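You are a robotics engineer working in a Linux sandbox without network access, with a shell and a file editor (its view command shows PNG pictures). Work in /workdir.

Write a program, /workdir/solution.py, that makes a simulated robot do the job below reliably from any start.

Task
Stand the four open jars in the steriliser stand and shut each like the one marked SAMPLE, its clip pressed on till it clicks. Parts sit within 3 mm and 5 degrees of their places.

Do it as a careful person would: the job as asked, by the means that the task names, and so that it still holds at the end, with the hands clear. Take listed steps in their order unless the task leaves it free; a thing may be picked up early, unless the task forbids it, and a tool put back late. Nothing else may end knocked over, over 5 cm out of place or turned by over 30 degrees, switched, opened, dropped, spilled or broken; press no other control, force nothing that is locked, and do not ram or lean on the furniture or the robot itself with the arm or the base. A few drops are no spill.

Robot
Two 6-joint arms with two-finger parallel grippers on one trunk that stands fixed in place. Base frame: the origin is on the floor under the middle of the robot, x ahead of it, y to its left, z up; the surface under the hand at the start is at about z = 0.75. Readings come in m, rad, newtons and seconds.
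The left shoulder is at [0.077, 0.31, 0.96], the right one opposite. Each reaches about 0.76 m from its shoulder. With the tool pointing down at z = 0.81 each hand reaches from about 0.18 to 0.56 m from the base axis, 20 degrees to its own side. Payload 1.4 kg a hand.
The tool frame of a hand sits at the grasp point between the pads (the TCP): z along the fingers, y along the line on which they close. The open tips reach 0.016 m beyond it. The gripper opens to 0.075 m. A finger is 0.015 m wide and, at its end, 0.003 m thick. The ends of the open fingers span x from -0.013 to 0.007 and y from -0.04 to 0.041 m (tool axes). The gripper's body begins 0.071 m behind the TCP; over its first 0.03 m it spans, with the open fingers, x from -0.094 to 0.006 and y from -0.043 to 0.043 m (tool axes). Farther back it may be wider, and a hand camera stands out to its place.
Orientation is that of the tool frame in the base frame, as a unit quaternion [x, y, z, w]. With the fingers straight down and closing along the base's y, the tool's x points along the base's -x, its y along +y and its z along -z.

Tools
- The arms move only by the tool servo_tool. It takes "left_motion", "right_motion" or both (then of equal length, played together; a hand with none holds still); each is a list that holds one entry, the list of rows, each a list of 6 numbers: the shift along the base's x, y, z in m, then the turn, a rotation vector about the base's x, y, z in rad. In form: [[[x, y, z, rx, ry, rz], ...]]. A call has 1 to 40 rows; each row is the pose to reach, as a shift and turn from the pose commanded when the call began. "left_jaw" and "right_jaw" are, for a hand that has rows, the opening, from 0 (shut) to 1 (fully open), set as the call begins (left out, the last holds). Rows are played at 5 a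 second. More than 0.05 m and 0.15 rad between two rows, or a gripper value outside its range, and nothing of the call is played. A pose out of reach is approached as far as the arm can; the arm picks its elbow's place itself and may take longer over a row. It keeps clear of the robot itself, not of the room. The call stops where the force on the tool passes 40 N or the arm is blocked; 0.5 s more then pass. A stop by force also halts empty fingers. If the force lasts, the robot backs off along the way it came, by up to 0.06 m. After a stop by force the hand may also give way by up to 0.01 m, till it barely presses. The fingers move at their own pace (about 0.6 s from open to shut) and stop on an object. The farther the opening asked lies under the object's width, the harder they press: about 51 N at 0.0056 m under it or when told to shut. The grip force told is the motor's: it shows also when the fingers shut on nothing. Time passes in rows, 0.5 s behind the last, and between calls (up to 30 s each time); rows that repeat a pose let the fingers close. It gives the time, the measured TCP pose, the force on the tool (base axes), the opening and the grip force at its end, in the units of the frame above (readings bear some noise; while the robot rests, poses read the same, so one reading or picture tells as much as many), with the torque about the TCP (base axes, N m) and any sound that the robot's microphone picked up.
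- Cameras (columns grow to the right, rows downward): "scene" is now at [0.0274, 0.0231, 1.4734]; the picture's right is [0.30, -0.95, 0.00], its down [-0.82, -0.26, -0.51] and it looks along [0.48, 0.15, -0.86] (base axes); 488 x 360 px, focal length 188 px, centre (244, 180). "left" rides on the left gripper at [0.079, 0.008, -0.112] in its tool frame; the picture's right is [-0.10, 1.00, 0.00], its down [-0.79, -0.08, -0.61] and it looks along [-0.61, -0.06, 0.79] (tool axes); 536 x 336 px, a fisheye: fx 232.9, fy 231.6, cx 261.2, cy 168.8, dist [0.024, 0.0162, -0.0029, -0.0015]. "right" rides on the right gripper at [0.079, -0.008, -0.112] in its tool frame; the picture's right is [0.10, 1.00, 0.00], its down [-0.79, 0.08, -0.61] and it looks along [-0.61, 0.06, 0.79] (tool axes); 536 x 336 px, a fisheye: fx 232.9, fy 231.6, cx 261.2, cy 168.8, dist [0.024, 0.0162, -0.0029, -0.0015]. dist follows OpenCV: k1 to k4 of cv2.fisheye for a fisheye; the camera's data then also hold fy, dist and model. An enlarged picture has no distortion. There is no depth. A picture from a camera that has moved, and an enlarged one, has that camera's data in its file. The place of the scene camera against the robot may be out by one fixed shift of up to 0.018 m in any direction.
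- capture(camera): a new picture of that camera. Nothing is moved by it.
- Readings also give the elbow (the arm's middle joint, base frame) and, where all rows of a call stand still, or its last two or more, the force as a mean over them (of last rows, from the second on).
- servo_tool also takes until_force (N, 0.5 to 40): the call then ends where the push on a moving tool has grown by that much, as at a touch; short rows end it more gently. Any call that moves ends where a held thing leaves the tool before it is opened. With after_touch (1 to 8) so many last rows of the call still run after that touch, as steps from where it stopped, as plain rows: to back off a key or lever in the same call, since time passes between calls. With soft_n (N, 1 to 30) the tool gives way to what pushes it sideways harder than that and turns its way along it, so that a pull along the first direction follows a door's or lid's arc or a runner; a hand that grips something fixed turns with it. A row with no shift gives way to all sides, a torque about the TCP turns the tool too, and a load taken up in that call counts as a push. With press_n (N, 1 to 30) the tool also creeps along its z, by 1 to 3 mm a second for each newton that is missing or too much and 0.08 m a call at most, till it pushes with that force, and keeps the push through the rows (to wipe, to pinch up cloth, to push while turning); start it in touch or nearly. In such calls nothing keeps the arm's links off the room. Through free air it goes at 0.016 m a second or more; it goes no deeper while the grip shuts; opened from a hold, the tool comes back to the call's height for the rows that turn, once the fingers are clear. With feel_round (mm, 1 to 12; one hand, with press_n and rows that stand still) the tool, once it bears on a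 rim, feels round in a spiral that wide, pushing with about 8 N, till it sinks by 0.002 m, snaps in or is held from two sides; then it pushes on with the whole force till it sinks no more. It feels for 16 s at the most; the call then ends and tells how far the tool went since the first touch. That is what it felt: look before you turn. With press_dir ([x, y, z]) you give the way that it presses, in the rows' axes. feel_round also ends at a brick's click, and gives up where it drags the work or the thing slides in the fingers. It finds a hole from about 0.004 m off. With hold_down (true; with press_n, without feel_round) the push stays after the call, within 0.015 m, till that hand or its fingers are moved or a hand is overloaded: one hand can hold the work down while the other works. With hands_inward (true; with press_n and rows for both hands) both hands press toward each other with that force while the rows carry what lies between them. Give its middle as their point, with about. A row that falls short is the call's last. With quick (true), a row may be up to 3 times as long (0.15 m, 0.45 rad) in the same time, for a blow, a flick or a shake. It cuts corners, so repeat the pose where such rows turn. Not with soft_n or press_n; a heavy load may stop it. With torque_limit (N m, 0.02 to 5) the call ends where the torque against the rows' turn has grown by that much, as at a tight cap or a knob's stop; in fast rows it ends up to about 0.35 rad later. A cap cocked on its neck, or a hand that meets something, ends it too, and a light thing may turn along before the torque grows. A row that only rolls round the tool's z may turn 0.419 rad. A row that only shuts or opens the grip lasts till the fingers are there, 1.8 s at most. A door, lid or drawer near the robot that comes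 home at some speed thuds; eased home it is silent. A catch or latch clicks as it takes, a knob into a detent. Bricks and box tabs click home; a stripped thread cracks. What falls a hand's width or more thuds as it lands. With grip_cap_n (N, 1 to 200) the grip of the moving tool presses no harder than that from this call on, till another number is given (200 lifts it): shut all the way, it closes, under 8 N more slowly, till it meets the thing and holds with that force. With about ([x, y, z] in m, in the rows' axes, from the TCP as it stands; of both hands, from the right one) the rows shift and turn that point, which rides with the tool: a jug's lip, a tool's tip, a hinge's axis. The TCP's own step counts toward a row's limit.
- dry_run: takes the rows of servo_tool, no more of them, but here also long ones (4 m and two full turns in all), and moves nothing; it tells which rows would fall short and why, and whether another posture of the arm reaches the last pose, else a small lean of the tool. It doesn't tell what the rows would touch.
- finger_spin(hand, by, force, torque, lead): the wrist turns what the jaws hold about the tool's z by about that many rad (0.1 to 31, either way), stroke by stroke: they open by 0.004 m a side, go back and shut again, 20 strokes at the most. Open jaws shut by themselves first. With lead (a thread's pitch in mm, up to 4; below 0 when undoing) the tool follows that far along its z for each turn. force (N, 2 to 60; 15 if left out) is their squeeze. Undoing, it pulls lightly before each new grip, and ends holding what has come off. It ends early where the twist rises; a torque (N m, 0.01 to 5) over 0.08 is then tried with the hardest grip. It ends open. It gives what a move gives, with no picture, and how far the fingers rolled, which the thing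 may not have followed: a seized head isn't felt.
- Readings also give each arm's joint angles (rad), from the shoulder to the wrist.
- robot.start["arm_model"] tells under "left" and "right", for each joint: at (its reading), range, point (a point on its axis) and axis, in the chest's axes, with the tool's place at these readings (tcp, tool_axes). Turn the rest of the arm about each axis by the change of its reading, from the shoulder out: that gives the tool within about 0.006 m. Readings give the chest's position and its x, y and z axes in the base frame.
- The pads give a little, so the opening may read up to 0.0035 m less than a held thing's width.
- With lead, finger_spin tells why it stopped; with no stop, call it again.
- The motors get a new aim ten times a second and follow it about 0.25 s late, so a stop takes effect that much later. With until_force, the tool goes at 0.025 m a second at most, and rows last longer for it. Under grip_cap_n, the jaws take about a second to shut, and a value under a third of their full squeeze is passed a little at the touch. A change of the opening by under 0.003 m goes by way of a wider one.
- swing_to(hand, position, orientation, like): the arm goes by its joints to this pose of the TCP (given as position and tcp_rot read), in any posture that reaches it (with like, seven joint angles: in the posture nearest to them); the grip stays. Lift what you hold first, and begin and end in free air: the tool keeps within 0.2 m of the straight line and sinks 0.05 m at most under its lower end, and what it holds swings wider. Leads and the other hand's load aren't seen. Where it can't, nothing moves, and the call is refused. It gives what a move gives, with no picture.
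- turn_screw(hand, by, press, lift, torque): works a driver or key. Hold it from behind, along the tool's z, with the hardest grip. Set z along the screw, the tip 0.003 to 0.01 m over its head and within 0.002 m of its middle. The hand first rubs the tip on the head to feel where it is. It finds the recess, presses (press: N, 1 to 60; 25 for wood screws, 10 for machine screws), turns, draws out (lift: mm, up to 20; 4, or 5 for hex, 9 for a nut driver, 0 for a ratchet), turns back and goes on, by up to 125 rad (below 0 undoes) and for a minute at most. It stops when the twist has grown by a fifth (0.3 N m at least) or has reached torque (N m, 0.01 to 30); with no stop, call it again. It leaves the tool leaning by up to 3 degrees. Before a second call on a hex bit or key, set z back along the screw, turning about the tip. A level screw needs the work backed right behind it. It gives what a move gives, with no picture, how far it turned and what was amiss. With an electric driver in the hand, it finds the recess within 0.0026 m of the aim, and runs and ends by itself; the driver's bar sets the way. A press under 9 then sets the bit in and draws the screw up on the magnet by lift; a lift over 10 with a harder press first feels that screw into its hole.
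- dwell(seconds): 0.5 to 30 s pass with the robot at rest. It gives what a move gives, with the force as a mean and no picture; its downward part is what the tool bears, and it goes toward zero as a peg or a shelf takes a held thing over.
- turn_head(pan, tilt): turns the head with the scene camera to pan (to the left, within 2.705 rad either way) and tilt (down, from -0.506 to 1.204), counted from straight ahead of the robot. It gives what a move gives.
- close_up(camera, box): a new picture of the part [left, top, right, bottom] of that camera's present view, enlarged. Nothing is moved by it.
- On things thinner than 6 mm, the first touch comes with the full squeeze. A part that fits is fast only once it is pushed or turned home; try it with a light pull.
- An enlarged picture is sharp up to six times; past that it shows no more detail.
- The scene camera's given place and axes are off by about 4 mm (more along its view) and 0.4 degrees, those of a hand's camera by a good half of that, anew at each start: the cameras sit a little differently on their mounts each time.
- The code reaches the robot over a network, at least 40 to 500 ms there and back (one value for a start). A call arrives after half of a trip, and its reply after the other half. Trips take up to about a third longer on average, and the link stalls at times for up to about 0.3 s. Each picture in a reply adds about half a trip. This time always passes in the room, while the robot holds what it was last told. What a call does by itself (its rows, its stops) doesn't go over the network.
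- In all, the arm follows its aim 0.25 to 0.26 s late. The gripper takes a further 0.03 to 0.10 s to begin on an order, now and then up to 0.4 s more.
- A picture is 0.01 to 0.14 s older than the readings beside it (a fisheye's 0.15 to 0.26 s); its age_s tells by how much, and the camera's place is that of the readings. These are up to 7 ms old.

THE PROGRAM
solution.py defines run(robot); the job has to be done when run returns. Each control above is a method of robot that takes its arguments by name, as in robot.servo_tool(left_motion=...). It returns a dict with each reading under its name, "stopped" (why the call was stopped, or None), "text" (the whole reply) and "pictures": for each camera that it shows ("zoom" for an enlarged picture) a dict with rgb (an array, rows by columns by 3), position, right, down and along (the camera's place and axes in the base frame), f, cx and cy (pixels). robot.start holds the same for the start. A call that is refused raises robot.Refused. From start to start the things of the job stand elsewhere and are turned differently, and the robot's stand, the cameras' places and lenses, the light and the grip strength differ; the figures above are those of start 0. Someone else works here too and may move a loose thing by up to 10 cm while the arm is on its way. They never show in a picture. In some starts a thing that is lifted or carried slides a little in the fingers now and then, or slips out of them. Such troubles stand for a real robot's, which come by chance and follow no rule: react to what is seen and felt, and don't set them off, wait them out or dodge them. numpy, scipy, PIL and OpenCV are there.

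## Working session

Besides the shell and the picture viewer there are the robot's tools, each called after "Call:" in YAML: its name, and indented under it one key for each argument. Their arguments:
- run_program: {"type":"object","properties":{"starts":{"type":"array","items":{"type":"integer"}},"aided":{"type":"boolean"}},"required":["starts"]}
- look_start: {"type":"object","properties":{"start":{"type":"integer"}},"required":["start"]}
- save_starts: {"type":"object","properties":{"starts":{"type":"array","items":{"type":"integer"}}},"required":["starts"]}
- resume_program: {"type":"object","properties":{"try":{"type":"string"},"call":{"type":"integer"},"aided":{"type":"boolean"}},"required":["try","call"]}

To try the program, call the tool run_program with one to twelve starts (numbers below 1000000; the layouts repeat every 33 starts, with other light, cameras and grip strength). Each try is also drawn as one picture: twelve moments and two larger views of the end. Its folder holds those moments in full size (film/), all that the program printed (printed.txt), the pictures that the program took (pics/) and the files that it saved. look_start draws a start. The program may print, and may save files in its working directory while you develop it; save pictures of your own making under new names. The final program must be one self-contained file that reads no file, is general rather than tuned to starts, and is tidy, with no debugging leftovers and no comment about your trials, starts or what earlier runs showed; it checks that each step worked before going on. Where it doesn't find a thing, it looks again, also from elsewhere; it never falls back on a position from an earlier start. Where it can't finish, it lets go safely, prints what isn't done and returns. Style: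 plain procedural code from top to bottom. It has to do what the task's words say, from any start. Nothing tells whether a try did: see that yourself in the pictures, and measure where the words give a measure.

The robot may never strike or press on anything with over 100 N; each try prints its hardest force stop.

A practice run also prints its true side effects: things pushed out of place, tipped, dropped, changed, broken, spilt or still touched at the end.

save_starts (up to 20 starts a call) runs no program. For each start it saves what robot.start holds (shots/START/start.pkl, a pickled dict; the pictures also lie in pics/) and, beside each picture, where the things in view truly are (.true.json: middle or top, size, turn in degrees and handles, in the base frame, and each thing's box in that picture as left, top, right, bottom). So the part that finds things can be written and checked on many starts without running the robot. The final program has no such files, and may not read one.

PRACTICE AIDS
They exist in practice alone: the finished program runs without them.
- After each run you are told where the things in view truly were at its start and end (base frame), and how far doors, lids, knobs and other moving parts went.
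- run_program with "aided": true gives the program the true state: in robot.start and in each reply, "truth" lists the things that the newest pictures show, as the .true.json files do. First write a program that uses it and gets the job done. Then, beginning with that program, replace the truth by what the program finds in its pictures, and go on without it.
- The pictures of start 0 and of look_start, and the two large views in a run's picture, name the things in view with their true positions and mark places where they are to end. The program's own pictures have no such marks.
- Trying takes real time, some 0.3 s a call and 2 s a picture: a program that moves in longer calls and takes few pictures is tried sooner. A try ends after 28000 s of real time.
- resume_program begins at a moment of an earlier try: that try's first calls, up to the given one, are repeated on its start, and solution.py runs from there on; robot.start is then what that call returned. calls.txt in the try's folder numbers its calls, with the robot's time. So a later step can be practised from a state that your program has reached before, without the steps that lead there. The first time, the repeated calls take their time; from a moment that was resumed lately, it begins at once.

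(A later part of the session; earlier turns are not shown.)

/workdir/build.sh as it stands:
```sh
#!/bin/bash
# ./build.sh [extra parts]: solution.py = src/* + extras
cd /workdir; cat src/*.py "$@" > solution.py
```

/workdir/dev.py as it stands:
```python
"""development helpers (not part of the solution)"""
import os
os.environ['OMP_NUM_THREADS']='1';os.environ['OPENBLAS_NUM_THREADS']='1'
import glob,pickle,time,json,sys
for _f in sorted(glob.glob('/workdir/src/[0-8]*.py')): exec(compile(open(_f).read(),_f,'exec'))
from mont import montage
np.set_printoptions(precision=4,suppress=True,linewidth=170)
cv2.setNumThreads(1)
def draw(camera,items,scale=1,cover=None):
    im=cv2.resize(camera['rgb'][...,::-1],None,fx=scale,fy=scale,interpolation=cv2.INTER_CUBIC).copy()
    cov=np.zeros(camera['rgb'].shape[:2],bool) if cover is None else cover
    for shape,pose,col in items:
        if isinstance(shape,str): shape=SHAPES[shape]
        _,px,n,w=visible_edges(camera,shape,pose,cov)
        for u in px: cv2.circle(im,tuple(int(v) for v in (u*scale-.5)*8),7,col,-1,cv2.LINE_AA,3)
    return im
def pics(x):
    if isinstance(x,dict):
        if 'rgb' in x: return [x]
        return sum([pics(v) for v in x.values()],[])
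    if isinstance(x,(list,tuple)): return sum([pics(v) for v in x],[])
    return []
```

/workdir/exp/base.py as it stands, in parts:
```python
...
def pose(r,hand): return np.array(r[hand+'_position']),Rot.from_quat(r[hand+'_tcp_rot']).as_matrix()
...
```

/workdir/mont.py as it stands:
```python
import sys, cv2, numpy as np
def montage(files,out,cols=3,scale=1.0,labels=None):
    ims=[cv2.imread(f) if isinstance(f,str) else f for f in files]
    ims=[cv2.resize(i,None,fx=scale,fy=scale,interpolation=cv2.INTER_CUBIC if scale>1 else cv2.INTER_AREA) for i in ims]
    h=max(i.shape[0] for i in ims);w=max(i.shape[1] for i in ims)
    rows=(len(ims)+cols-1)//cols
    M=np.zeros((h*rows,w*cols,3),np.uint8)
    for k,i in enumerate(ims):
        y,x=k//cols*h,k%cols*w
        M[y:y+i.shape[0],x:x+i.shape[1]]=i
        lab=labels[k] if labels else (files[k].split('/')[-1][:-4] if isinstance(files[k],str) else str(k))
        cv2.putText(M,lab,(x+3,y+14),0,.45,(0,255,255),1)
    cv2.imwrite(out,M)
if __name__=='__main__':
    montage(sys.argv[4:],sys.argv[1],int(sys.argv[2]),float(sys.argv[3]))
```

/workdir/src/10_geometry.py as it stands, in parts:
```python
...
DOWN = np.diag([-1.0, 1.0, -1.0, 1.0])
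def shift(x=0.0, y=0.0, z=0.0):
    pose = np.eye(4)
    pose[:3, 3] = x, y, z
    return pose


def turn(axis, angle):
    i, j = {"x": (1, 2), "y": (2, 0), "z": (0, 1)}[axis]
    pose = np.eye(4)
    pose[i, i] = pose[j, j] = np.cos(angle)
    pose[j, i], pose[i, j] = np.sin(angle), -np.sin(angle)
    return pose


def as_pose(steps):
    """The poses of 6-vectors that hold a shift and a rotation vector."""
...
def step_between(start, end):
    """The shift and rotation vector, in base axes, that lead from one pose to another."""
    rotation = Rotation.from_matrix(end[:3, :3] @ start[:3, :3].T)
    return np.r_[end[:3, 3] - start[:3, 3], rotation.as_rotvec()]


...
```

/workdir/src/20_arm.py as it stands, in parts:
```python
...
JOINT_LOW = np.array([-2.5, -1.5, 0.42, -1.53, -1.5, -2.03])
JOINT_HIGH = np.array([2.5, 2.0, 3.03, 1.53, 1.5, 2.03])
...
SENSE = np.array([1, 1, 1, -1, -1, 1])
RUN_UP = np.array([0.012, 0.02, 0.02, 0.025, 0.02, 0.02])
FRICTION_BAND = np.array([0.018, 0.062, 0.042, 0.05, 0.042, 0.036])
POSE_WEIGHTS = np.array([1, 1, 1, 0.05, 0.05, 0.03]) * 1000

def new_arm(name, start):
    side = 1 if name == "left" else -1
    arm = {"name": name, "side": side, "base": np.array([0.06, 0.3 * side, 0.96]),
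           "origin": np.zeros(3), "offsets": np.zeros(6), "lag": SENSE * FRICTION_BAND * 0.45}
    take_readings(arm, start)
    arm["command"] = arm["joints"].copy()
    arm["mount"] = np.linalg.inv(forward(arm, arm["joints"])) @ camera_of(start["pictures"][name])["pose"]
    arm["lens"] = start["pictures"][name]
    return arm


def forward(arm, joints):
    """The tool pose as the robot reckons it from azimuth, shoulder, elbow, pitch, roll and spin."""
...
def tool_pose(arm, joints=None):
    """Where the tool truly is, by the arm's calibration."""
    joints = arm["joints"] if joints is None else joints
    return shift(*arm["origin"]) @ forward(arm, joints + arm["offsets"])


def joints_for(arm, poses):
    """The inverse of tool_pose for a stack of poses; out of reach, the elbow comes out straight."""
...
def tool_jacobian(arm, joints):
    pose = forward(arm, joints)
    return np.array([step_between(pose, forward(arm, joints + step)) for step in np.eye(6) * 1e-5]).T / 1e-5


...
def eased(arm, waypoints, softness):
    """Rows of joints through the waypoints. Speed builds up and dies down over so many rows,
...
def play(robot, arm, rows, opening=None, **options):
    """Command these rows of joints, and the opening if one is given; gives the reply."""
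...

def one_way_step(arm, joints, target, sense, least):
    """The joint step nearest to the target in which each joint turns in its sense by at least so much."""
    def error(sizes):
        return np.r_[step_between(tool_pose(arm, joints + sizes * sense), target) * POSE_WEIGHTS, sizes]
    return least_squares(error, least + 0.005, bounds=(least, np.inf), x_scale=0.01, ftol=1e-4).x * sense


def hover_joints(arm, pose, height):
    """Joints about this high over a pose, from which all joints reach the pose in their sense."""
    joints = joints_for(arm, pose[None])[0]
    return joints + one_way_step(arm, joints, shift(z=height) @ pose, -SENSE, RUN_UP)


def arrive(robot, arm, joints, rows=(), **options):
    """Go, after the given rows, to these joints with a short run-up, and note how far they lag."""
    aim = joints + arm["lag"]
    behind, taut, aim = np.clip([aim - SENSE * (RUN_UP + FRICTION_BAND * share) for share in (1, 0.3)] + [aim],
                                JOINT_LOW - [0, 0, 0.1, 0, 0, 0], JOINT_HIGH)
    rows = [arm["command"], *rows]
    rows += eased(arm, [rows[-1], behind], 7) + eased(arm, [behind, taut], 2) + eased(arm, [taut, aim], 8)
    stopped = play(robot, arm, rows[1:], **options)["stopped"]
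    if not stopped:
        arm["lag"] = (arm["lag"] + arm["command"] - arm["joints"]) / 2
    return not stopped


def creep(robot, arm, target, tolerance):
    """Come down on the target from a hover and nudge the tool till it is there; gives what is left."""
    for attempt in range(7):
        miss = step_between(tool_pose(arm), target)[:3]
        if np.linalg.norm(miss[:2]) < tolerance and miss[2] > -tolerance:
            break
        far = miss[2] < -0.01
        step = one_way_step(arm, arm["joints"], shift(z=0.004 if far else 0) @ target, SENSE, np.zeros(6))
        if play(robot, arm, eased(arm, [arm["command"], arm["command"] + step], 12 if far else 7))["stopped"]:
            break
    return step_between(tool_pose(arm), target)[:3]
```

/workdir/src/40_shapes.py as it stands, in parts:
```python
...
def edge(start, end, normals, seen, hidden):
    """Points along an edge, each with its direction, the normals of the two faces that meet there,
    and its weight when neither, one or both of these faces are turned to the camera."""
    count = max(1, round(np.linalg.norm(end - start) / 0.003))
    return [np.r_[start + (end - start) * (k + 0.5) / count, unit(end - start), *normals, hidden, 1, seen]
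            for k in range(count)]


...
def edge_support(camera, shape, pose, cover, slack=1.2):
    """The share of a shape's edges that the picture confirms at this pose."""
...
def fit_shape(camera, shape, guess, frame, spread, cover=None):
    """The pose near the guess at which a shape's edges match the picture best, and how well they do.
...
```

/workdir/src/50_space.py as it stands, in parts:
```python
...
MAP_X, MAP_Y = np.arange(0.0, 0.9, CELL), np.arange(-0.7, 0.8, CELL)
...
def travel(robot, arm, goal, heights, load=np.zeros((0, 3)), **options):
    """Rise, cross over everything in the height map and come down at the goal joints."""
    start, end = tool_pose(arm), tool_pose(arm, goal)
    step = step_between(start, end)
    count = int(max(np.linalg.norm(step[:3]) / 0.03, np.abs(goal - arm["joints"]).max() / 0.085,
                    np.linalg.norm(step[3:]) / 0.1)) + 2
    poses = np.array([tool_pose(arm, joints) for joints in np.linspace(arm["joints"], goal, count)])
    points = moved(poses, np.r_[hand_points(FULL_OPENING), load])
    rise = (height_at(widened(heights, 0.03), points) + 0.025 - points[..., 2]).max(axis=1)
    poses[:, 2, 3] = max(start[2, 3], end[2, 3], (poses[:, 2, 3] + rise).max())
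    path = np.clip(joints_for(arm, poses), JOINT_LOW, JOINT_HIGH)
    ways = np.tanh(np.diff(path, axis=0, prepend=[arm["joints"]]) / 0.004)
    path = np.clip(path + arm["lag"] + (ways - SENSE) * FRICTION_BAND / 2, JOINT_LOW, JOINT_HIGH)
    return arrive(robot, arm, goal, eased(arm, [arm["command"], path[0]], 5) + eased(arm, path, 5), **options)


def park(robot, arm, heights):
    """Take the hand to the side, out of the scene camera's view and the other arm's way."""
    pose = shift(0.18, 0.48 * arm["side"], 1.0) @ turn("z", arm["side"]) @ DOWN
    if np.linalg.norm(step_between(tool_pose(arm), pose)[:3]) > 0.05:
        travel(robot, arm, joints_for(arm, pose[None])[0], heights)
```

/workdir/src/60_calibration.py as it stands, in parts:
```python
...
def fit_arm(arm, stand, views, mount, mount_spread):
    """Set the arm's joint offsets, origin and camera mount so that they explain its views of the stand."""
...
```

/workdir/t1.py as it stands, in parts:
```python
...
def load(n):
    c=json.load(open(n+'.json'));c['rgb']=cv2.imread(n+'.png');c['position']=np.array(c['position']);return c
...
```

```bash
cd /workdir; cat > t12.py <<'E'
from dev import *
np.set_printoptions(precision=1,suppress=True,linewidth=170)
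L=pickle.load(open(sys.argv[1]+'/log.pkl','rb'))
for k,e,lag in L['moves']: print(k,(e[:3]*1e3).round(1).tolist(),round(np.linalg.norm(e[3:])*1e3),(lag*1e3).round().astype(int).tolist())
E
python3 t12.py runs/013_start23
```

```text
0 [-0.9, -0.3, 38.5] 38 [7, 22, 20, -27, -18, 17]
0 [-1.0, 1.3, -3.4] 2 [10, 20, 20, -25, -15, 13]
0 [1.5, 0.7, 1.7] 10 [9, 22, 11, -20, -15, 10]
0 [1.2, 0.5, 2.0] 10 [9, 21, 10, -23, -16, 10]
0 [1.6, 0.3, 3.5] 12 [8, 17, 10, -27, -17, 10]
0 [0.2, -0.2, 3.7] 11 [8, 17, 9, -24, -18, 10]
1 [0.1, -2.1, 40.3] 40 [10, 27, 17, -28, -18, 14]
1 [-1.2, -1.2, -5.8] 8 [9, 29, 20, -24, -17, 13]
1 [0.5, 0.5, 1.6] 7 [9, 29, 15, -22, -17, 8]
1 [0.5, -0.0, 1.7] 6 [8, 29, 14, -23, -17, 9]
2 [-1.6, -1.5, 38.6] 44 [8, 31, 6, -25, -16, 18]
2 [-1.2, 0.2, -6.1] 7 [10, 35, 4, -20, -20, 16]
2 [-1.2, -0.9, -1.1] 6 [9, 30, 16, -24, -15, 14]
2 [1.3, 0.3, 8.3] 16 [8, 25, 0, -14, -16, 11]
2 [-0.3, -0.6, 8.5] 13 [8, 22, 2, -26, -18, 9]
3 [2.7, 2.1, 38.6] 39 [11, 21, 19, -18, -22, 11]
3 [1.0, 1.3, -4.4] 7 [10, 22, 18, -24, -19, 12]
3 [-0.1, -0.1, 0.5] 8 [10, 15, 26, -31, -19, 13]
4 [0.1, -1.0, 41.3] 45 [11, 25, 20, -27, -19, 17]
4 [-1.4, -0.4, -4.5] 7 [11, 26, 21, -22, -16, 14]
4 [0.7, 0.5, 2.1] 9 [10, 24, 15, -19, -16, 10]
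4 [0.7, 0.2, 2.4] 10 [10, 23, 16, -23, -16, 10]
4 [1.6, 0.3, 6.6] 15 [10, 16, 13, -26, -16, 10]
4 [0.8, -0.2, 6.7] 13 [9, 16, 12, -33, -17, 10]
4 [-2.0, -1.1, 7.6] 12 [9, 15, 8, -23, -16, 10]
4 [-2.0, -1.2, 7.7] 12 [9, 15, 9, -23, -16, 10]
5 [-0.6, -1.5, 38.6] 43 [10, 27, 13, -26, -17, 16]
5 [-0.7, -1.1, -5.8] 10 [11, 29, 11, -20, -22, 12]
5 [-0.3, -0.4, 1.1] 7 [9, 24, 16, -20, -15, 11]
6 [2.2, 0.7, 39.9] 36 [12, 18, 27, -27, -22, 8]
6 [0.9, -0.0, -3.4] 6 [9, 20, 21, -24, -17, 12]
6 [0.5, 0.1, -0.0] 9 [9, 25, 14, -19, -15, 13]
7 [-1.4, -1.6, 38.0] 39 [10, 26, 8, -23, -20, 11]
7 [-1.8, -1.3, -7.6] 9 [11, 24, 23, -30, -18, 15]
7 [0.1, -0.7, 1.0] 6 [8, 23, 22, -26, -13, 13]
7 [0.2, -0.6, 1.3] 8 [8, 22, 21, -26, -16, 11]
8 [-3.0, -2.2, 34.2] 38 [10, 18, 12, -38, -17, 10]
8 [-2.8, -1.8, -5.1] 15 [10, 17, 12, -22, -18, 13]
8 [-0.7, -0.6, 0.1] 4 [10, 16, 12, -19, -18, 11]
8 [-0.5, -0.7, 0.4] 4 [9, 16, 13, -20, -18, 11]
8 [-0.3, -0.9, 0.5] 4 [9, 15, 13, -20, -20, 11]
8 [-0.6, -0.1, 1.2] 7 [8, 15, 12, -19, -17, 11]
```

```bash
cd /workdir; cat > exp/d3.py <<'E'
import pickle,time
def run(robot):
    log={'rep':[],'stair':[]};rng=np.random.default_rng(0)
    arms=[new_arm(n,robot.start) for n in ('left','right')]
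    heights=np.full((len(MAP_X),len(MAP_Y)),.85,np.float32)
    park(robot,arms[0],heights);a=arms[1]
    for k in range(2):
        T=shift(*a['base'][:2],.89)@turn('z',.6)@shift((.44,.58)[k])@turn('y',-(.17,.6)[k])@DOWN
        q=joints_for(a,T[None])[0];travel(robot,a,q,heights);L=SENSE*FRICTION_BAND*.42
        for name,ru,soft in (('A',1,1),('B',1,3),('C',1,6),('D',2,3),('E',2,6),('F',.5,3)):
            for rep in range(6):
                aim=q+L+rng.normal(0,.004,6)
                behind,taut=[aim-SENSE*(RUN_UP*ru+FRICTION_BAND*s) for s in (1,.3)]
                rows=eased(a,[a['command'],behind],4)+[behind]+eased(a,[behind,taut],2)+eased(a,[taut,aim],soft)+[aim]
                play(robot,a,rows);log['rep'].append((k,name,a['command']-a['joints'],a['joints']))
        for j in (1,2,3):
            arrive(robot,a,q);c=a['joints']+(SENSE*0);c[j]=a['command'][j]
            play(robot,a,[c])
            for rep in range(14):
                c=c.copy();c[j]+=SENSE[j]*.003;play(robot,a,[c]);log['stair'].append((k,j,c,a['joints']))
    pickle.dump((log,a),open('log.pkl','wb'))
E
./build.sh exp/d3.py
cat > t12.py <<'E'
from dev import *
np.set_printoptions(precision=1,suppress=True,linewidth=170)
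L,a=pickle.load(open(sys.argv[1]+'/log.pkl','rb'))
for k in range(2):
    for n in 'ABCDEF':
        d=[x for x in L['rep'] if x[:2]==(k,n)];lag=np.array([x[2] for x in d]);J=turn('z',-.6)[:3,:3]@tool_jacobian(a,d[0][3])[:3]
        print(k,n,'mean',lag.mean(0)*1e3,'sd',lag.std(0,ddof=1)*1e3,'xyz sd',(lag@J.T).std(0,ddof=1)*1e3)
    for j in (1,2,3):
        d=[x for x in L['stair'] if x[:2]==(k,j)];Q=np.array([x[3] for x in d]);C=np.array([x[2] for x in d])
        print(k,j,'moves',(np.diff(Q[:,j])*1e3).round().astype(int),'lag',((C-Q)[:,j]*1e3).round().astype(int),'others',((Q[-1]-Q[0])*1e3).round())
E
```

```text
(no output)
```

Call:
run_program:
  starts: [23]

```text
start 23: the program ran to its end; ended at 345 s after 171 calls; force stops 0; side effects: none; picture: runs/014_start23/film.png
truly, at the start (base frame, m): steriliser stand middle [0.409, 0.051, 0.783], turned -91.0 degrees; ratatouille jar middle [0.219, 0.176, 0.799], turned -176.0 degrees; orange rubber ring middle [0.284, 0.418, 0.777], turned 89.0 degrees; glass jar lid middle [0.247, -0.206, 0.769], turned 78.0 degrees; ratatouille jar middle [0.333, 0.222, 0.799], turned 76.0 degrees; orange rubber ring middle [0.358, 0.417, 0.777], turned 104.0 degrees; glass jar lid middle [0.434, -0.109, 0.769], turned 16.0 degrees; ratatouille jar middle [0.473, 0.254, 0.799], turned 89.0 degrees; orange rubber ring middle [0.432, 0.416, 0.777], turned 119.0 degrees; glass jar lid middle [0.282, -0.106, 0.769], turned 178.0 degrees; ratatouille jar middle [0.629, 0.229, 0.778], turned -86.0 degrees; orange rubber ring middle [0.506, 0.414, 0.777], turned 134.0 degrees; glass jar lid middle [0.405, -0.204, 0.769], turned -98.0 degrees; steel spring clip middle [0.566, -0.25, 0.763], turned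 109.0 degrees; steel spring clip middle [0.526, -0.162, 0.777], turned 174.0 degrees; steel spring clip middle [0.305, -0.321, 0.783], turned 129.0 degrees
truly, at the end (base frame, m): steriliser stand middle [0.409, 0.051, 0.783], turned -91.0 degrees; ratatouille jar middle [0.219, 0.176, 0.799], turned -176.0 degrees; orange rubber ring middle [0.284, 0.418, 0.777], turned 89.0 degrees; glass jar lid middle [0.247, -0.206, 0.769], turned 78.0 degrees; ratatouille jar middle [0.333, 0.222, 0.799], turned 76.0 degrees; orange rubber ring middle [0.358, 0.417, 0.777], turned 104.0 degrees; glass jar lid middle [0.434, -0.109, 0.769], turned 16.0 degrees; ratatouille jar middle [0.473, 0.254, 0.799], turned 89.0 degrees; orange rubber ring middle [0.432, 0.416, 0.777], turned 119.0 degrees; glass jar lid middle [0.282, -0.106, 0.769], turned 178.0 degrees; ratatouille jar middle [0.629, 0.229, 0.778], turned -86.0 degrees; orange rubber ring middle [0.506, 0.414, 0.777], turned 134.0 degrees; glass jar lid middle [0.405, -0.204, 0.769], turned -98.0 degrees; steel spring clip middle [0.566, -0.25, 0.763], turned 109.0 degrees; steel spring clip middle [0.526, -0.162, 0.777], turned 174.0 degrees; steel spring clip middle [0.305, -0.321, 0.783], turned 129.0 degrees
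```

```bash
cd /workdir; python3 t12.py runs/014_start23
```

```text
0 A mean [  7.7  26.1  11.6 -23.1 -19.7  16.3] sd [ 2.6  4.4 10.1  5.6  1.8  3.1] xyz sd [1.3 1.2 1.2]
0 B mean [ 10.   28.6  10.  -19.1 -19.3  13.9] sd [1.3 5.  9.6 7.1 1.3 1.4] xyz sd [0.8 0.5 0.9]
0 C mean [  9.9  25.5  16.1 -24.4 -20.   13.9] sd [1.9 1.9 6.3 2.2 1.3 2.4] xyz sd [1.4 0.7 1.8]
0 D mean [  9.6  22.9  15.1 -23.1 -19.6  13.1] sd [1.4 6.8 9.9 5.9 2.1 2.4] xyz sd [1.2 0.8 1.2]
0 E mean [  9.   28.1  13.8 -21.6 -17.5  13.7] sd [2.1 1.1 3.7 3.4 2.2 2.7] xyz sd [0.5 0.7 0.6]
0 F mean [  6.6  24.9  14.9 -22.3 -18.4  13.8] sd [1.5 4.5 5.4 1.7 2.1 3.2] xyz sd [1.4 0.6 1.8]
0 1 moves [0 6 0 6 0 2 0 4 3 3 1 4 4] lag [27 30 27 29 26 28 29 32 30 31 31 33 32 31] others [-1. 35.  1.  0.  1. -0.]
0 2 moves [9 0 0 7 0 3 2 1 7 1 9 2 6] lag [13  8 11 13 10 12 12 13 15 11 14  8  8  6] others [-1.  0. 47.  1. -0.  0.]
0 3 moves [ 0  0 -7  0 -7 -2  0 -5 -2  0 -5  0 -4] lag [-21 -23 -26 -22 -25 -21 -22 -24 -23 -24 -27 -25 -28 -27] others [  2.   1.  -0. -33.  -1.  -0.]
1 A mean [ 11.6  31.2  11.8 -23.5 -18.8  12.8] sd [ 3.9  7.  13.3  7.5  4.7  4.4] xyz sd [1.1 1.7 1.8]
1 B mean [ 10.7  33.   -2.7 -16.4 -18.5  13.4] sd [1.5 4.4 6.3 6.4 2.7 1.6] xyz sd [0.8 0.6 2.5]
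1 C mean [ 10.7  33.4   5.  -19.4 -18.8  12. ] sd [1.1 2.2 8.3 3.  1.9 1.9] xyz sd [1.2 0.6 2.1]
1 D mean [ 10.6  31.9   5.3 -23.6 -19.7  10.9] sd [ 1.8  7.4 12.6  5.3  1.4  1.6] xyz sd [1.5 0.9 1.1]
1 E mean [ 10.9  29.1  13.1 -24.2 -19.   12.4] sd [ 1.8  6.3 12.8  7.9  3.1  2.6] xyz sd [1.2 0.8 2.5]
1 F mean [  9.7  26.1   8.  -19.4 -17.3  13.2] sd [ 1.9  3.9 10.3  4.9  3.1  1.5] xyz sd [2.1 0.7 5.2]
1 1 moves [ 0 10  0  0  0  1 10  3  8  1  1  9  0] lag [34 37 30 33 36 38 41 34 34 28 31 33 27 30] others [ 0. 43.  8. -1.  0. -0.]
1 2 moves [ 4  0  6  0  4  1  3  2 13  0  9  0  0] lag [10  9 12  8 11 10 12 12 13  4  6  1  3  6] others [ 0.  1. 43.  1. -0.  1.]
1 3 moves [ 0 -7  0  0 -6  0 -4 -4 -5 -4  0 -3 -3] lag [-22 -25 -21 -24 -27 -23 -26 -26 -25 -23 -22 -25 -25 -25] others [  2.  -1.   0. -36.  -1.   0.]
```

```bash
cd /workdir
python3 - <<'E'
s=open('src/20_arm.py').read()
a=s.index('def one_way_step')
s=s[:a]+'''def one_way_step(arm, joints, target, sense, least):
    """The joint step nearest to the target in which each joint turns in its sense by at least so much.
    The elbow, which moves in jerks, is left out."""
    def step_of(sizes):
        return np.insert(sizes, ELBOW, 0) * sense

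    def error(sizes):
        return np.r_[step_between(tool_pose(arm, joints + step_of(sizes)), target) * POSE_WEIGHTS, sizes]

    least = np.delete(least, ELBOW)
    return step_of(least_squares(error, least + 0.005, bounds=(least, np.inf), x_scale=0.01, ftol=1e-4).x)


def hover_joints(arm, pose, height):
    """Joints about this high over a pose, from which all joints reach the pose in their sense."""
    joints = joints_for(arm, pose[None])[0]
    hover = shift(z=height) @ pose
    return joints + one_way_step(arm, joints, hover, -SENSE, RUN_UP)


def command_for(arm, joints):
    """The command that leaves the joints here when they come in their sense, with the load in hand."""
    return joints + arm["lag"] + tool_jacobian(arm, joints)[2] * arm["load"] / STIFFNESS


def arrive(robot, arm, joints, rows=(), **options):
    """Go, after the given rows, to these joints with a short run-up, and learn how far they lag."""
    aim = command_for(arm, joints)
    behind, taut, aim = np.clip([aim - SENSE * (RUN_UP + FRICTION_BAND * share) for share in (1, 0.3)] + [aim],
                                JOINT_LOW - [0, 0, 0.1, 0, 0, 0], JOINT_HIGH)
    rows = [arm["command"], *rows]
    rows += eased(arm, [rows[-1], behind], 6) + [taut] + eased(arm, [taut, aim], 4) + [aim]
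    stopped = play(robot, arm, rows[1:], **options)["stopped"]
    if not stopped:
        arm["lag"] = arm["lag"] + np.clip(aim - command_for(arm, arm["joints"]), -0.02, 0.02) * 0.4
    return not stopped


def creep(robot, arm, target, tolerance, tries=6):
    """Come down on the target from a hover and nudge the tool till it is there; gives what is left."""
    extra = np.zeros(6)
    for _ in range(tries):
        miss = step_between(tool_pose(arm), target)[:3]
        if np.linalg.norm(miss[:2]) < tolerance and miss[2] > -0.0012:
            break
        far = miss[2] < -0.015
        aim = shift(z=0.006 if far else max(0.0004, -miss[2] * 0.1) if miss[2] < 0 else -miss[2]) @ target
        step = one_way_step(arm, arm["joints"], aim, SENSE, np.zeros(6))
        driven = np.abs(step) > 0.001
        easing = np.where(driven, 0, np.insert(np.full(5, 0.25), ELBOW, 0.5)) * SENSE * FRICTION_BAND
        command = command_for(arm, arm["joints"] + step) + extra - easing
        if play(robot, arm, eased(arm, [arm["command"], command], 9 if far else 5))["stopped"]:
            break
        extra[driven] = np.clip(command - command_for(arm, arm["joints"]), -0.02, 0.02)[driven]
    return step_between(tool_pose(arm), target)[:3]


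'''
s=s.replace('POSE_WEIGHTS =','STIFFNESS = np.array([35.0, 55.0, 45.0, 15.0, 10.0, 10.0])\nELBOW = 2\nPOSE_WEIGHTS =')
s=s.replace('"lag": SENSE * FRICTION_BAND * 0.45}','"load": 0.0,\n           "lag": np.array([0.009, 0.025, 0.014, -0.023, -0.018, 0.014])}')
open('src/20_arm.py','w').write(s)
s=open('src/50_space.py').read()
s=s.replace('''    path = np.clip(path + arm["lag"] + (ways - SENSE) * FRICTION_BAND / 2, JOINT_LOW, JOINT_HIGH)''','''    path = [command_for(arm, joints) for joints in path] + (ways - SENSE) * FRICTION_BAND / 2
    path = np.clip(path, JOINT_LOW, JOINT_HIGH)''')
open('src/50_space.py','w').write(s)
E
cat > t13.py <<'E'
from dev import *
np.set_printoptions(precision=1,suppress=True,linewidth=170)
S=(0,2,4,6,8,10,13,16,19,22,23,29);D=[];ims=[]
for s in S:
    L=pickle.load(open(f'runs/012_start{s}/log.pkl','rb'))
    for n in ('left','right'):
        a=L[n];V=[(c[2],c[4]) for c in L['cal'] if c[0]==n];stand=L['cal'][0][5];m0=[t for t in L['tips'] if t[0]==n][0][1]['mount']
        D.append((s,a,V,stand,m0))
        M=np.array([step_between(stand,tool_pose(a,q)@a['mount']@np.linalg.inv(seen)) for q,seen in V])
        if s<9: print(s,n,'rms',np.sqrt((M**2).mean(0))*1e3,'off',a['offsets']*1e3,'orig',a['origin']*1e3,'mount',step_between(np.eye(4),np.linalg.inv(m0)@a['mount'])[:3]*1e3)
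    ims+=[L['tips'][0][1]['rgb'][...,::-1].copy()]
for sc in (.985,.9925,1,1.0075,1.015):
    tot=[];mm=[]
    for s,a,V,stand,m0 in D:
        V2=[(q,shift(*(seen[:3,3]*(sc-1)))@seen) for q,seen in V];fit_arm(a,stand,V2,m0,[.002,.002,.003,.004,.004,.004])
        M=np.array([step_between(stand,tool_pose(a,q)@a['mount']@np.linalg.inv(seen)) for q,seen in V2]);tot.append(np.sqrt((M**2).mean(0)));mm.append(np.r_[step_between(np.eye(4),np.linalg.inv(m0)@a['mount'])[:3],a['origin'],a['offsets']])
    print(sc,(np.mean(tot,0)*1e3).round(2).tolist(),np.mean(mm,0)*1e3)
print(np.std(mm,0)*1e3)
montage(ims[:4],'pics/m.png',4,.8)
E
timeout 500 python3 t13.py
```

```text
0 left rms [0.3 0.3 0.6 1.3 1.4 0.9] off [ -0.9   1.1  -1.  -19.2   0.8 -14.1] orig [-6.1 -0.7  0.2] mount [ 0.4  1.1 -4.1]
0 right rms [0.3 0.4 1.2 2.  1.3 2.7] off [  0.8  12.5  -1.7  28.2 -36.3  32.6] orig [ 4.3  2.8 -0.1] mount [-2.4  0.8  0.9]
2 left rms [0.5 0.3 0.6 1.7 1.3 1. ] off [ 17.   -0.2   0.   66.4 -51.4  12.7] orig [14.2  2.2 -3.4] mount [ 0.8 -3.5 -0.7]
2 right rms [0.4 0.2 0.9 1.3 1.1 1.9] off [ -9.9   1.5   7.4 -54.1   2.3  72.2] orig [-13.1   3.7   0.4] mount [0.1 2.2 2. ]
4 left rms [0.4 0.2 1.  1.8 1.4 3.4] off [ 11.4   5.3  -5.9 -24.7  -3.  -46.8] orig [-10.9  -6.5  -2.5] mount [-1.7 -0.6  4.5]
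4 right rms [0.5 0.4 1.1 2.3 1.8 3.2] off [  4.7   5.4   7.2   3.2 -28.5  31.1] orig [1.1 0.8 0.3] mount [ 1.6 -1.3 -1.1]
6 left rms [0.3 0.4 0.7 2.1 1.1 2.4] off [-16.7   1.2   0.6 -33.4  51.8  50.2] orig [-8.6 -0.1  0.3] mount [-0.4 -0.7 -4.4]
6 right rms [0.3 0.2 0.5 1.  1.3 1.6] off [  2.4  -1.1   9.4 -23.6 -24.1  26.6] orig [-4.1  2.7  0.8] mount [-0.6  2.6 -3.7]
8 left rms [0.1 0.8 1.  3.2 2.2 1.3] off [  9.4   0.7   0.4 -22.9 -30.2   6.9] orig [-6.7  1.6  1.1] mount [-0.6 -1.5  1.5]
8 right rms [0.4 0.4 1.5 1.9 1.7 3.4] off [ -4.7   6.3   9.  -14.9 -23.9 -33.6] orig [-4.3  1.7 -0.2] mount [ 2.1 -0.1  4.6]
0.985 [0.59, 0.66, 0.97, 1.93, 1.64, 2.29] [-0.1 -1.6  3.7 -2.   0.5 -1.9  1.3  3.  -1.4 -0.1 -9.5 11.7]
0.9925 [0.46, 0.51, 0.94, 1.92, 1.63, 2.28] [-0.1 -0.9  1.5 -2.1  0.4 -1.1  1.3  3.7  0.1 -2.5 -9.5 11.8]
1 [0.38, 0.38, 0.92, 1.91, 1.61, 2.28] [-0.2 -0.2 -0.7 -2.3  0.2 -0.2  1.3  4.3  1.7 -4.9 -9.5 11.8]
1.0075 [0.39, 0.31, 0.92, 1.9, 1.59, 2.28] [-0.2  0.5 -2.9 -2.5  0.1  0.6  1.2  5.   3.2 -7.3 -9.5 11.9]
1.015 [0.49, 0.34, 0.96, 1.9, 1.58, 2.28] [-0.3  1.2 -5.1 -2.6 -0.1  1.4  1.2  5.6  4.7 -9.7 -9.5 11.9]
[ 1.4  1.4  2.9  8.9  2.8  1.2  7.6  3.9  5.3 34.6 23.3 32.8]
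```

View /workdir/pics/m.png

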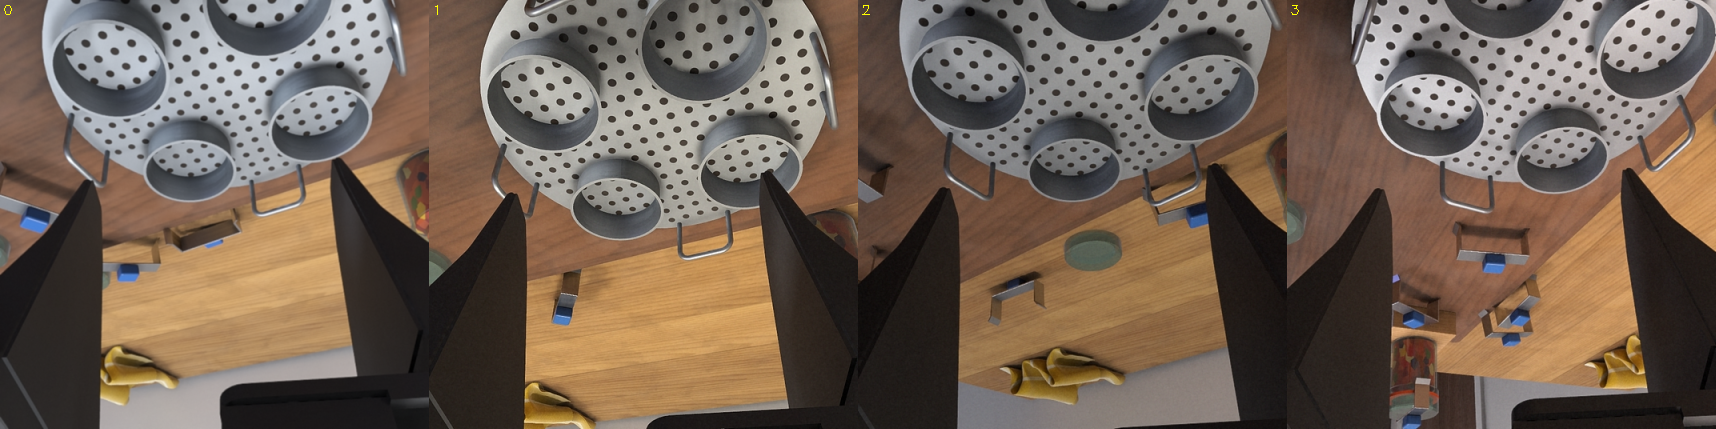

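```bash
cd /workdir; cat > t14.py <<'E'
from dev import *
np.set_printoptions(precision=1,suppress=True,linewidth=170)
S=(0,2,4,6,8,10,13,16,19,22,23,29);D=[]
for s in S:
    L=pickle.load(open(f'runs/012_start{s}/log.pkl','rb'))
    for n in ('left','right'):
        a=L[n];V=[(c[2],c[4]) for c in L['cal'] if c[0]==n];stand=L['cal'][0][5];m0=[t for t in L['tips'] if t[0]==n][0][1]['mount']
        D.append((s,a,V,stand,m0))
def fit(a,V,stand,m0,sp,sc=1.003):
    sp=np.array(sp)*1e-3
    def mis(v):
        v=v*sp
        return np.array([step_between(stand,shift(*v[6:9])@forward(a,q+v[:6])@as_pose(v[15:21])@m0@as_pose(v[9:15])@np.linalg.inv(shift(*(seen[:3,3]*(sc-1)))@seen)) for q,seen in V])
    r=least_squares(lambda v:np.r_[(mis(v)/[6e-4,6e-4,6e-4,2e-3,2e-3,2e-3]).ravel(),v],np.zeros(21),method='lm')
    return r.x*sp,mis(r.x),r.cost+.5*np.linalg.slogdet(r.jac.T@r.jac)[1]
mt=[2,2,3,4,4,4]
for name,sp in (('joints+origin',[8,8,8,35,35,35,10,10,2]+mt+[0]*6),('tool rot',[6]*6+[1,1,1]+mt+[2,2,2,35,35,35]),('joints only',[25]*6+[1,1,1]+mt+[0]*6),('joints+tool shift',[8,8,8,35,35,35,1,1,1]+mt+[10,10,3,0,0,0]),('all',[8,8,8,25,25,25,8,8,2]+mt+[5,5,3,25,25,25])):
    R=[fit(a,V,stand,m0,sp) for s,a,V,stand,m0 in D]
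    print(name,'evid',round(np.mean([r[2] for r in R]),1),(np.mean([np.sqrt((r[1]**2).mean(0)) for r in R],0)*1e3).round(2).tolist());print('   mean',np.mean([r[0] for r in R],0)*1e3);print('   sd',np.std([r[0] for r in R],0)*1e3)
E
timeout 550 python3 t14.py
```

```text
joints+origin evid 54.6 [0.38, 0.35, 0.89, 1.96, 1.72, 2.27]
   mean [ 1.   4.4  2.  -5.5 -9.4 12.2 -2.2  0.2 -0.  -0.2  0.1 -1.5 -1.7  0.1  0.   0.   0.   0.   0.   0.   0. ]
   sd [ 6.7  3.   3.8 35.3 23.2 32.7  8.9  2.8  1.1  1.3  1.5  2.8  3.4  2.7  2.5  0.   0.   0.   0.   0.   0. ]
tool rot evid 91.1 [0.55, 0.49, 1.13, 2.49, 2.33, 2.31]
   mean [  0.1   3.5   2.1  -4.2  -9.1   0.5  -0.8   0.3  -0.3  -0.4   0.1  -1.2  -0.1  -0.1  -0.1   0.2  -0.4  -0.5  -0.4  -2.1 -12.5]
   sd [ 9.3  6.4  4.  25.9 22.4  1.1  4.3  1.2  1.   1.   0.7  2.1  0.4  0.5  0.3  0.7  1.   0.9  6.8  4.1 28.6]
joints only evid 73.7 [0.46, 0.45, 1.13, 2.27, 2.16, 2.32]
   mean [ 0.5  3.7  3.7 -6.2 -9.3 12.6 -0.9  0.3  0.  -0.4  0.3 -1.8 -1.7  0.4  0.1  0.   0.   0.   0.   0.   0. ]
   sd [10.3  7.5  6.4 33.6 23.1 29.1  4.3  1.2  0.5  2.1  1.5  3.   3.8  4.3  4.7  0.   0.   0.   0.   0.   0. ]
joints+tool shift evid 73.9 [0.46, 0.46, 1.11, 2.28, 2.16, 2.31]
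   mean [ 0.4  3.7  3.3 -5.8 -9.3 12.7 -0.9  0.3 -0.1 -0.   0.2 -0.7 -1.7  0.4  0.1  0.7 -0.3 -0.9  0.   0.   0. ]
   sd [ 9.8  6.5  5.1 33.3 23.  29.7  4.4  1.3  0.4  0.1  0.4  1.3  3.8  4.8  4.   1.7  2.3  1.6  0.   0.   0. ]
all evid 58.4 [0.36, 0.33, 0.89, 1.99, 1.74, 2.27]
   mean [ 0.9  4.4  2.  -5.3 -9.4  6.3 -1.8  0.3 -0.1 -0.1  0.2 -0.7 -0.1  0.1 -0.1  0.4 -0.4 -0.8 -0.1 -2.  -5.9]
   sd [ 6.2  3.   3.8 34.9 23.2 16.5  8.7  2.5  0.9  0.2  0.4  1.3  0.2  0.2  0.4  1.6  1.4  1.5  4.1  3.6 15.7]
```

```bash
cd /workdir; cat > t15.py <<'E'
from dev import *
np.set_printoptions(precision=1,suppress=True,linewidth=170)
S=(0,2,4,6,8,10,13,16,19,22,23,29);D=[]
for s in S:
    L=pickle.load(open(f'runs/012_start{s}/log.pkl','rb'))
    for n,c,w in L['tips']: D.append((s,n,dict(c,pose=c['mount']),w))
def outline(v): return np.array([(6,v[0],-10),(6,v[1],0),(6,v[2],v[7]),(6,0,v[7]),(v[3],0,v[7]),(v[4],0,6),(v[5],0,-2),(v[6],0,-12)])/1e3
def shape(v,w):
    o=outline(v)+[0,w/2,0];return np.array([r for side in (1,-1) for a,b in zip(o,o[1:]) for r in edge(a*[1,side,1],b*[1,side,1],np.zeros((2,3)),1,1)])
v=np.array([9.5,7,3,-6,-13,-20,-29,15.])
for it in range(4):
    F=[fit_shape(c,shape(v,w),np.eye(4),np.eye(4),[.003,.003,.003,0,0,0]) for s,n,c,w in D]
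    T=np.array([f[0][:3,3] for f in F]);print(v,np.mean([f[1] for f in F]).round(2),'mean',T.mean(0)*1e3,'sd',T.std(0)*1e3,'rep',np.abs(T[::2]-T[1::2]).mean(0)*1e3)
    for j in range(7):
        cand=[v+np.eye(8)[j]*d for d in (-2,-1,-.5,-.25,0,.25,.5,1,2)]
        v=max(cand,key=lambda u:np.mean([edge_support(c,shape(u,w),f[0],np.zeros((536,536),bool),1.5) for (s,n,c,w),f in list(zip(D,F))[::3]]))
print(T[::2].T*1e3)
montage([draw(c,[(shape(v,w),f[0],(255,255,0))],2)[300:750] for (s,n,c,w),f in list(zip(D,F))[:6:2]],'pics/m.png',1,1)
E
timeout 550 python3 t15.py
```

```text
[  9.5   7.    3.   -6.  -13.  -20.  -29.   15. ] 0.59 mean [-0.5  0.3 -0.4] sd [1.8 1.5 2. ] rep [0.4 0.2 0.6]
[  7.5   6.    3.2  -5.8 -13.  -20.  -27.   15. ] 0.83 mean [-0.3  0.4 -0.6] sd [2.1 1.4 2.6] rep [0.  0.  0.1]
[  7.5   5.8   3.2  -5.5 -13.  -19.  -26.   15. ] 0.89 mean [-0.3  0.4 -0.1] sd [2.1 1.4 2.6] rep [0.  0.  0.1]
[  7.5   5.8   3.   -4.5 -13.  -19.  -25.5  15. ] 0.92 mean [-0.2  0.4  0.1] sd [2.1 1.4 2.6] rep [0.  0.  0.1]
[[-1.1  1.6 -2.6  2.6  2.5 -1.9 -3.5  0.1  1.1  2.9 -0.9  2.8 -0.4  0.2  3.1 -1.2  1.1 -2.5 -4.1 -0.7 -2.6 -1.1  0.6 -1.6]
 [-0.9  3.6 -1.6  0.3  2.2 -1.3  0.1  0.7  0.5 -2.  -1.5  1.5  0.9  2.5 -0.3 -0.5 -0.5  0.2 -0.2  1.5  3.   1.3  0.  -0.4]
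 [ 3.9 -0.6 -0.6 -1.4 -6.2 -0.4  2.4  3.5 -0.2 -4.5 -0.4  0.2  1.1 -2.4 -3.2 -1.2  3.1  3.8 -1.6  2.4  2.7  0.4 -1.   2.8]]
```

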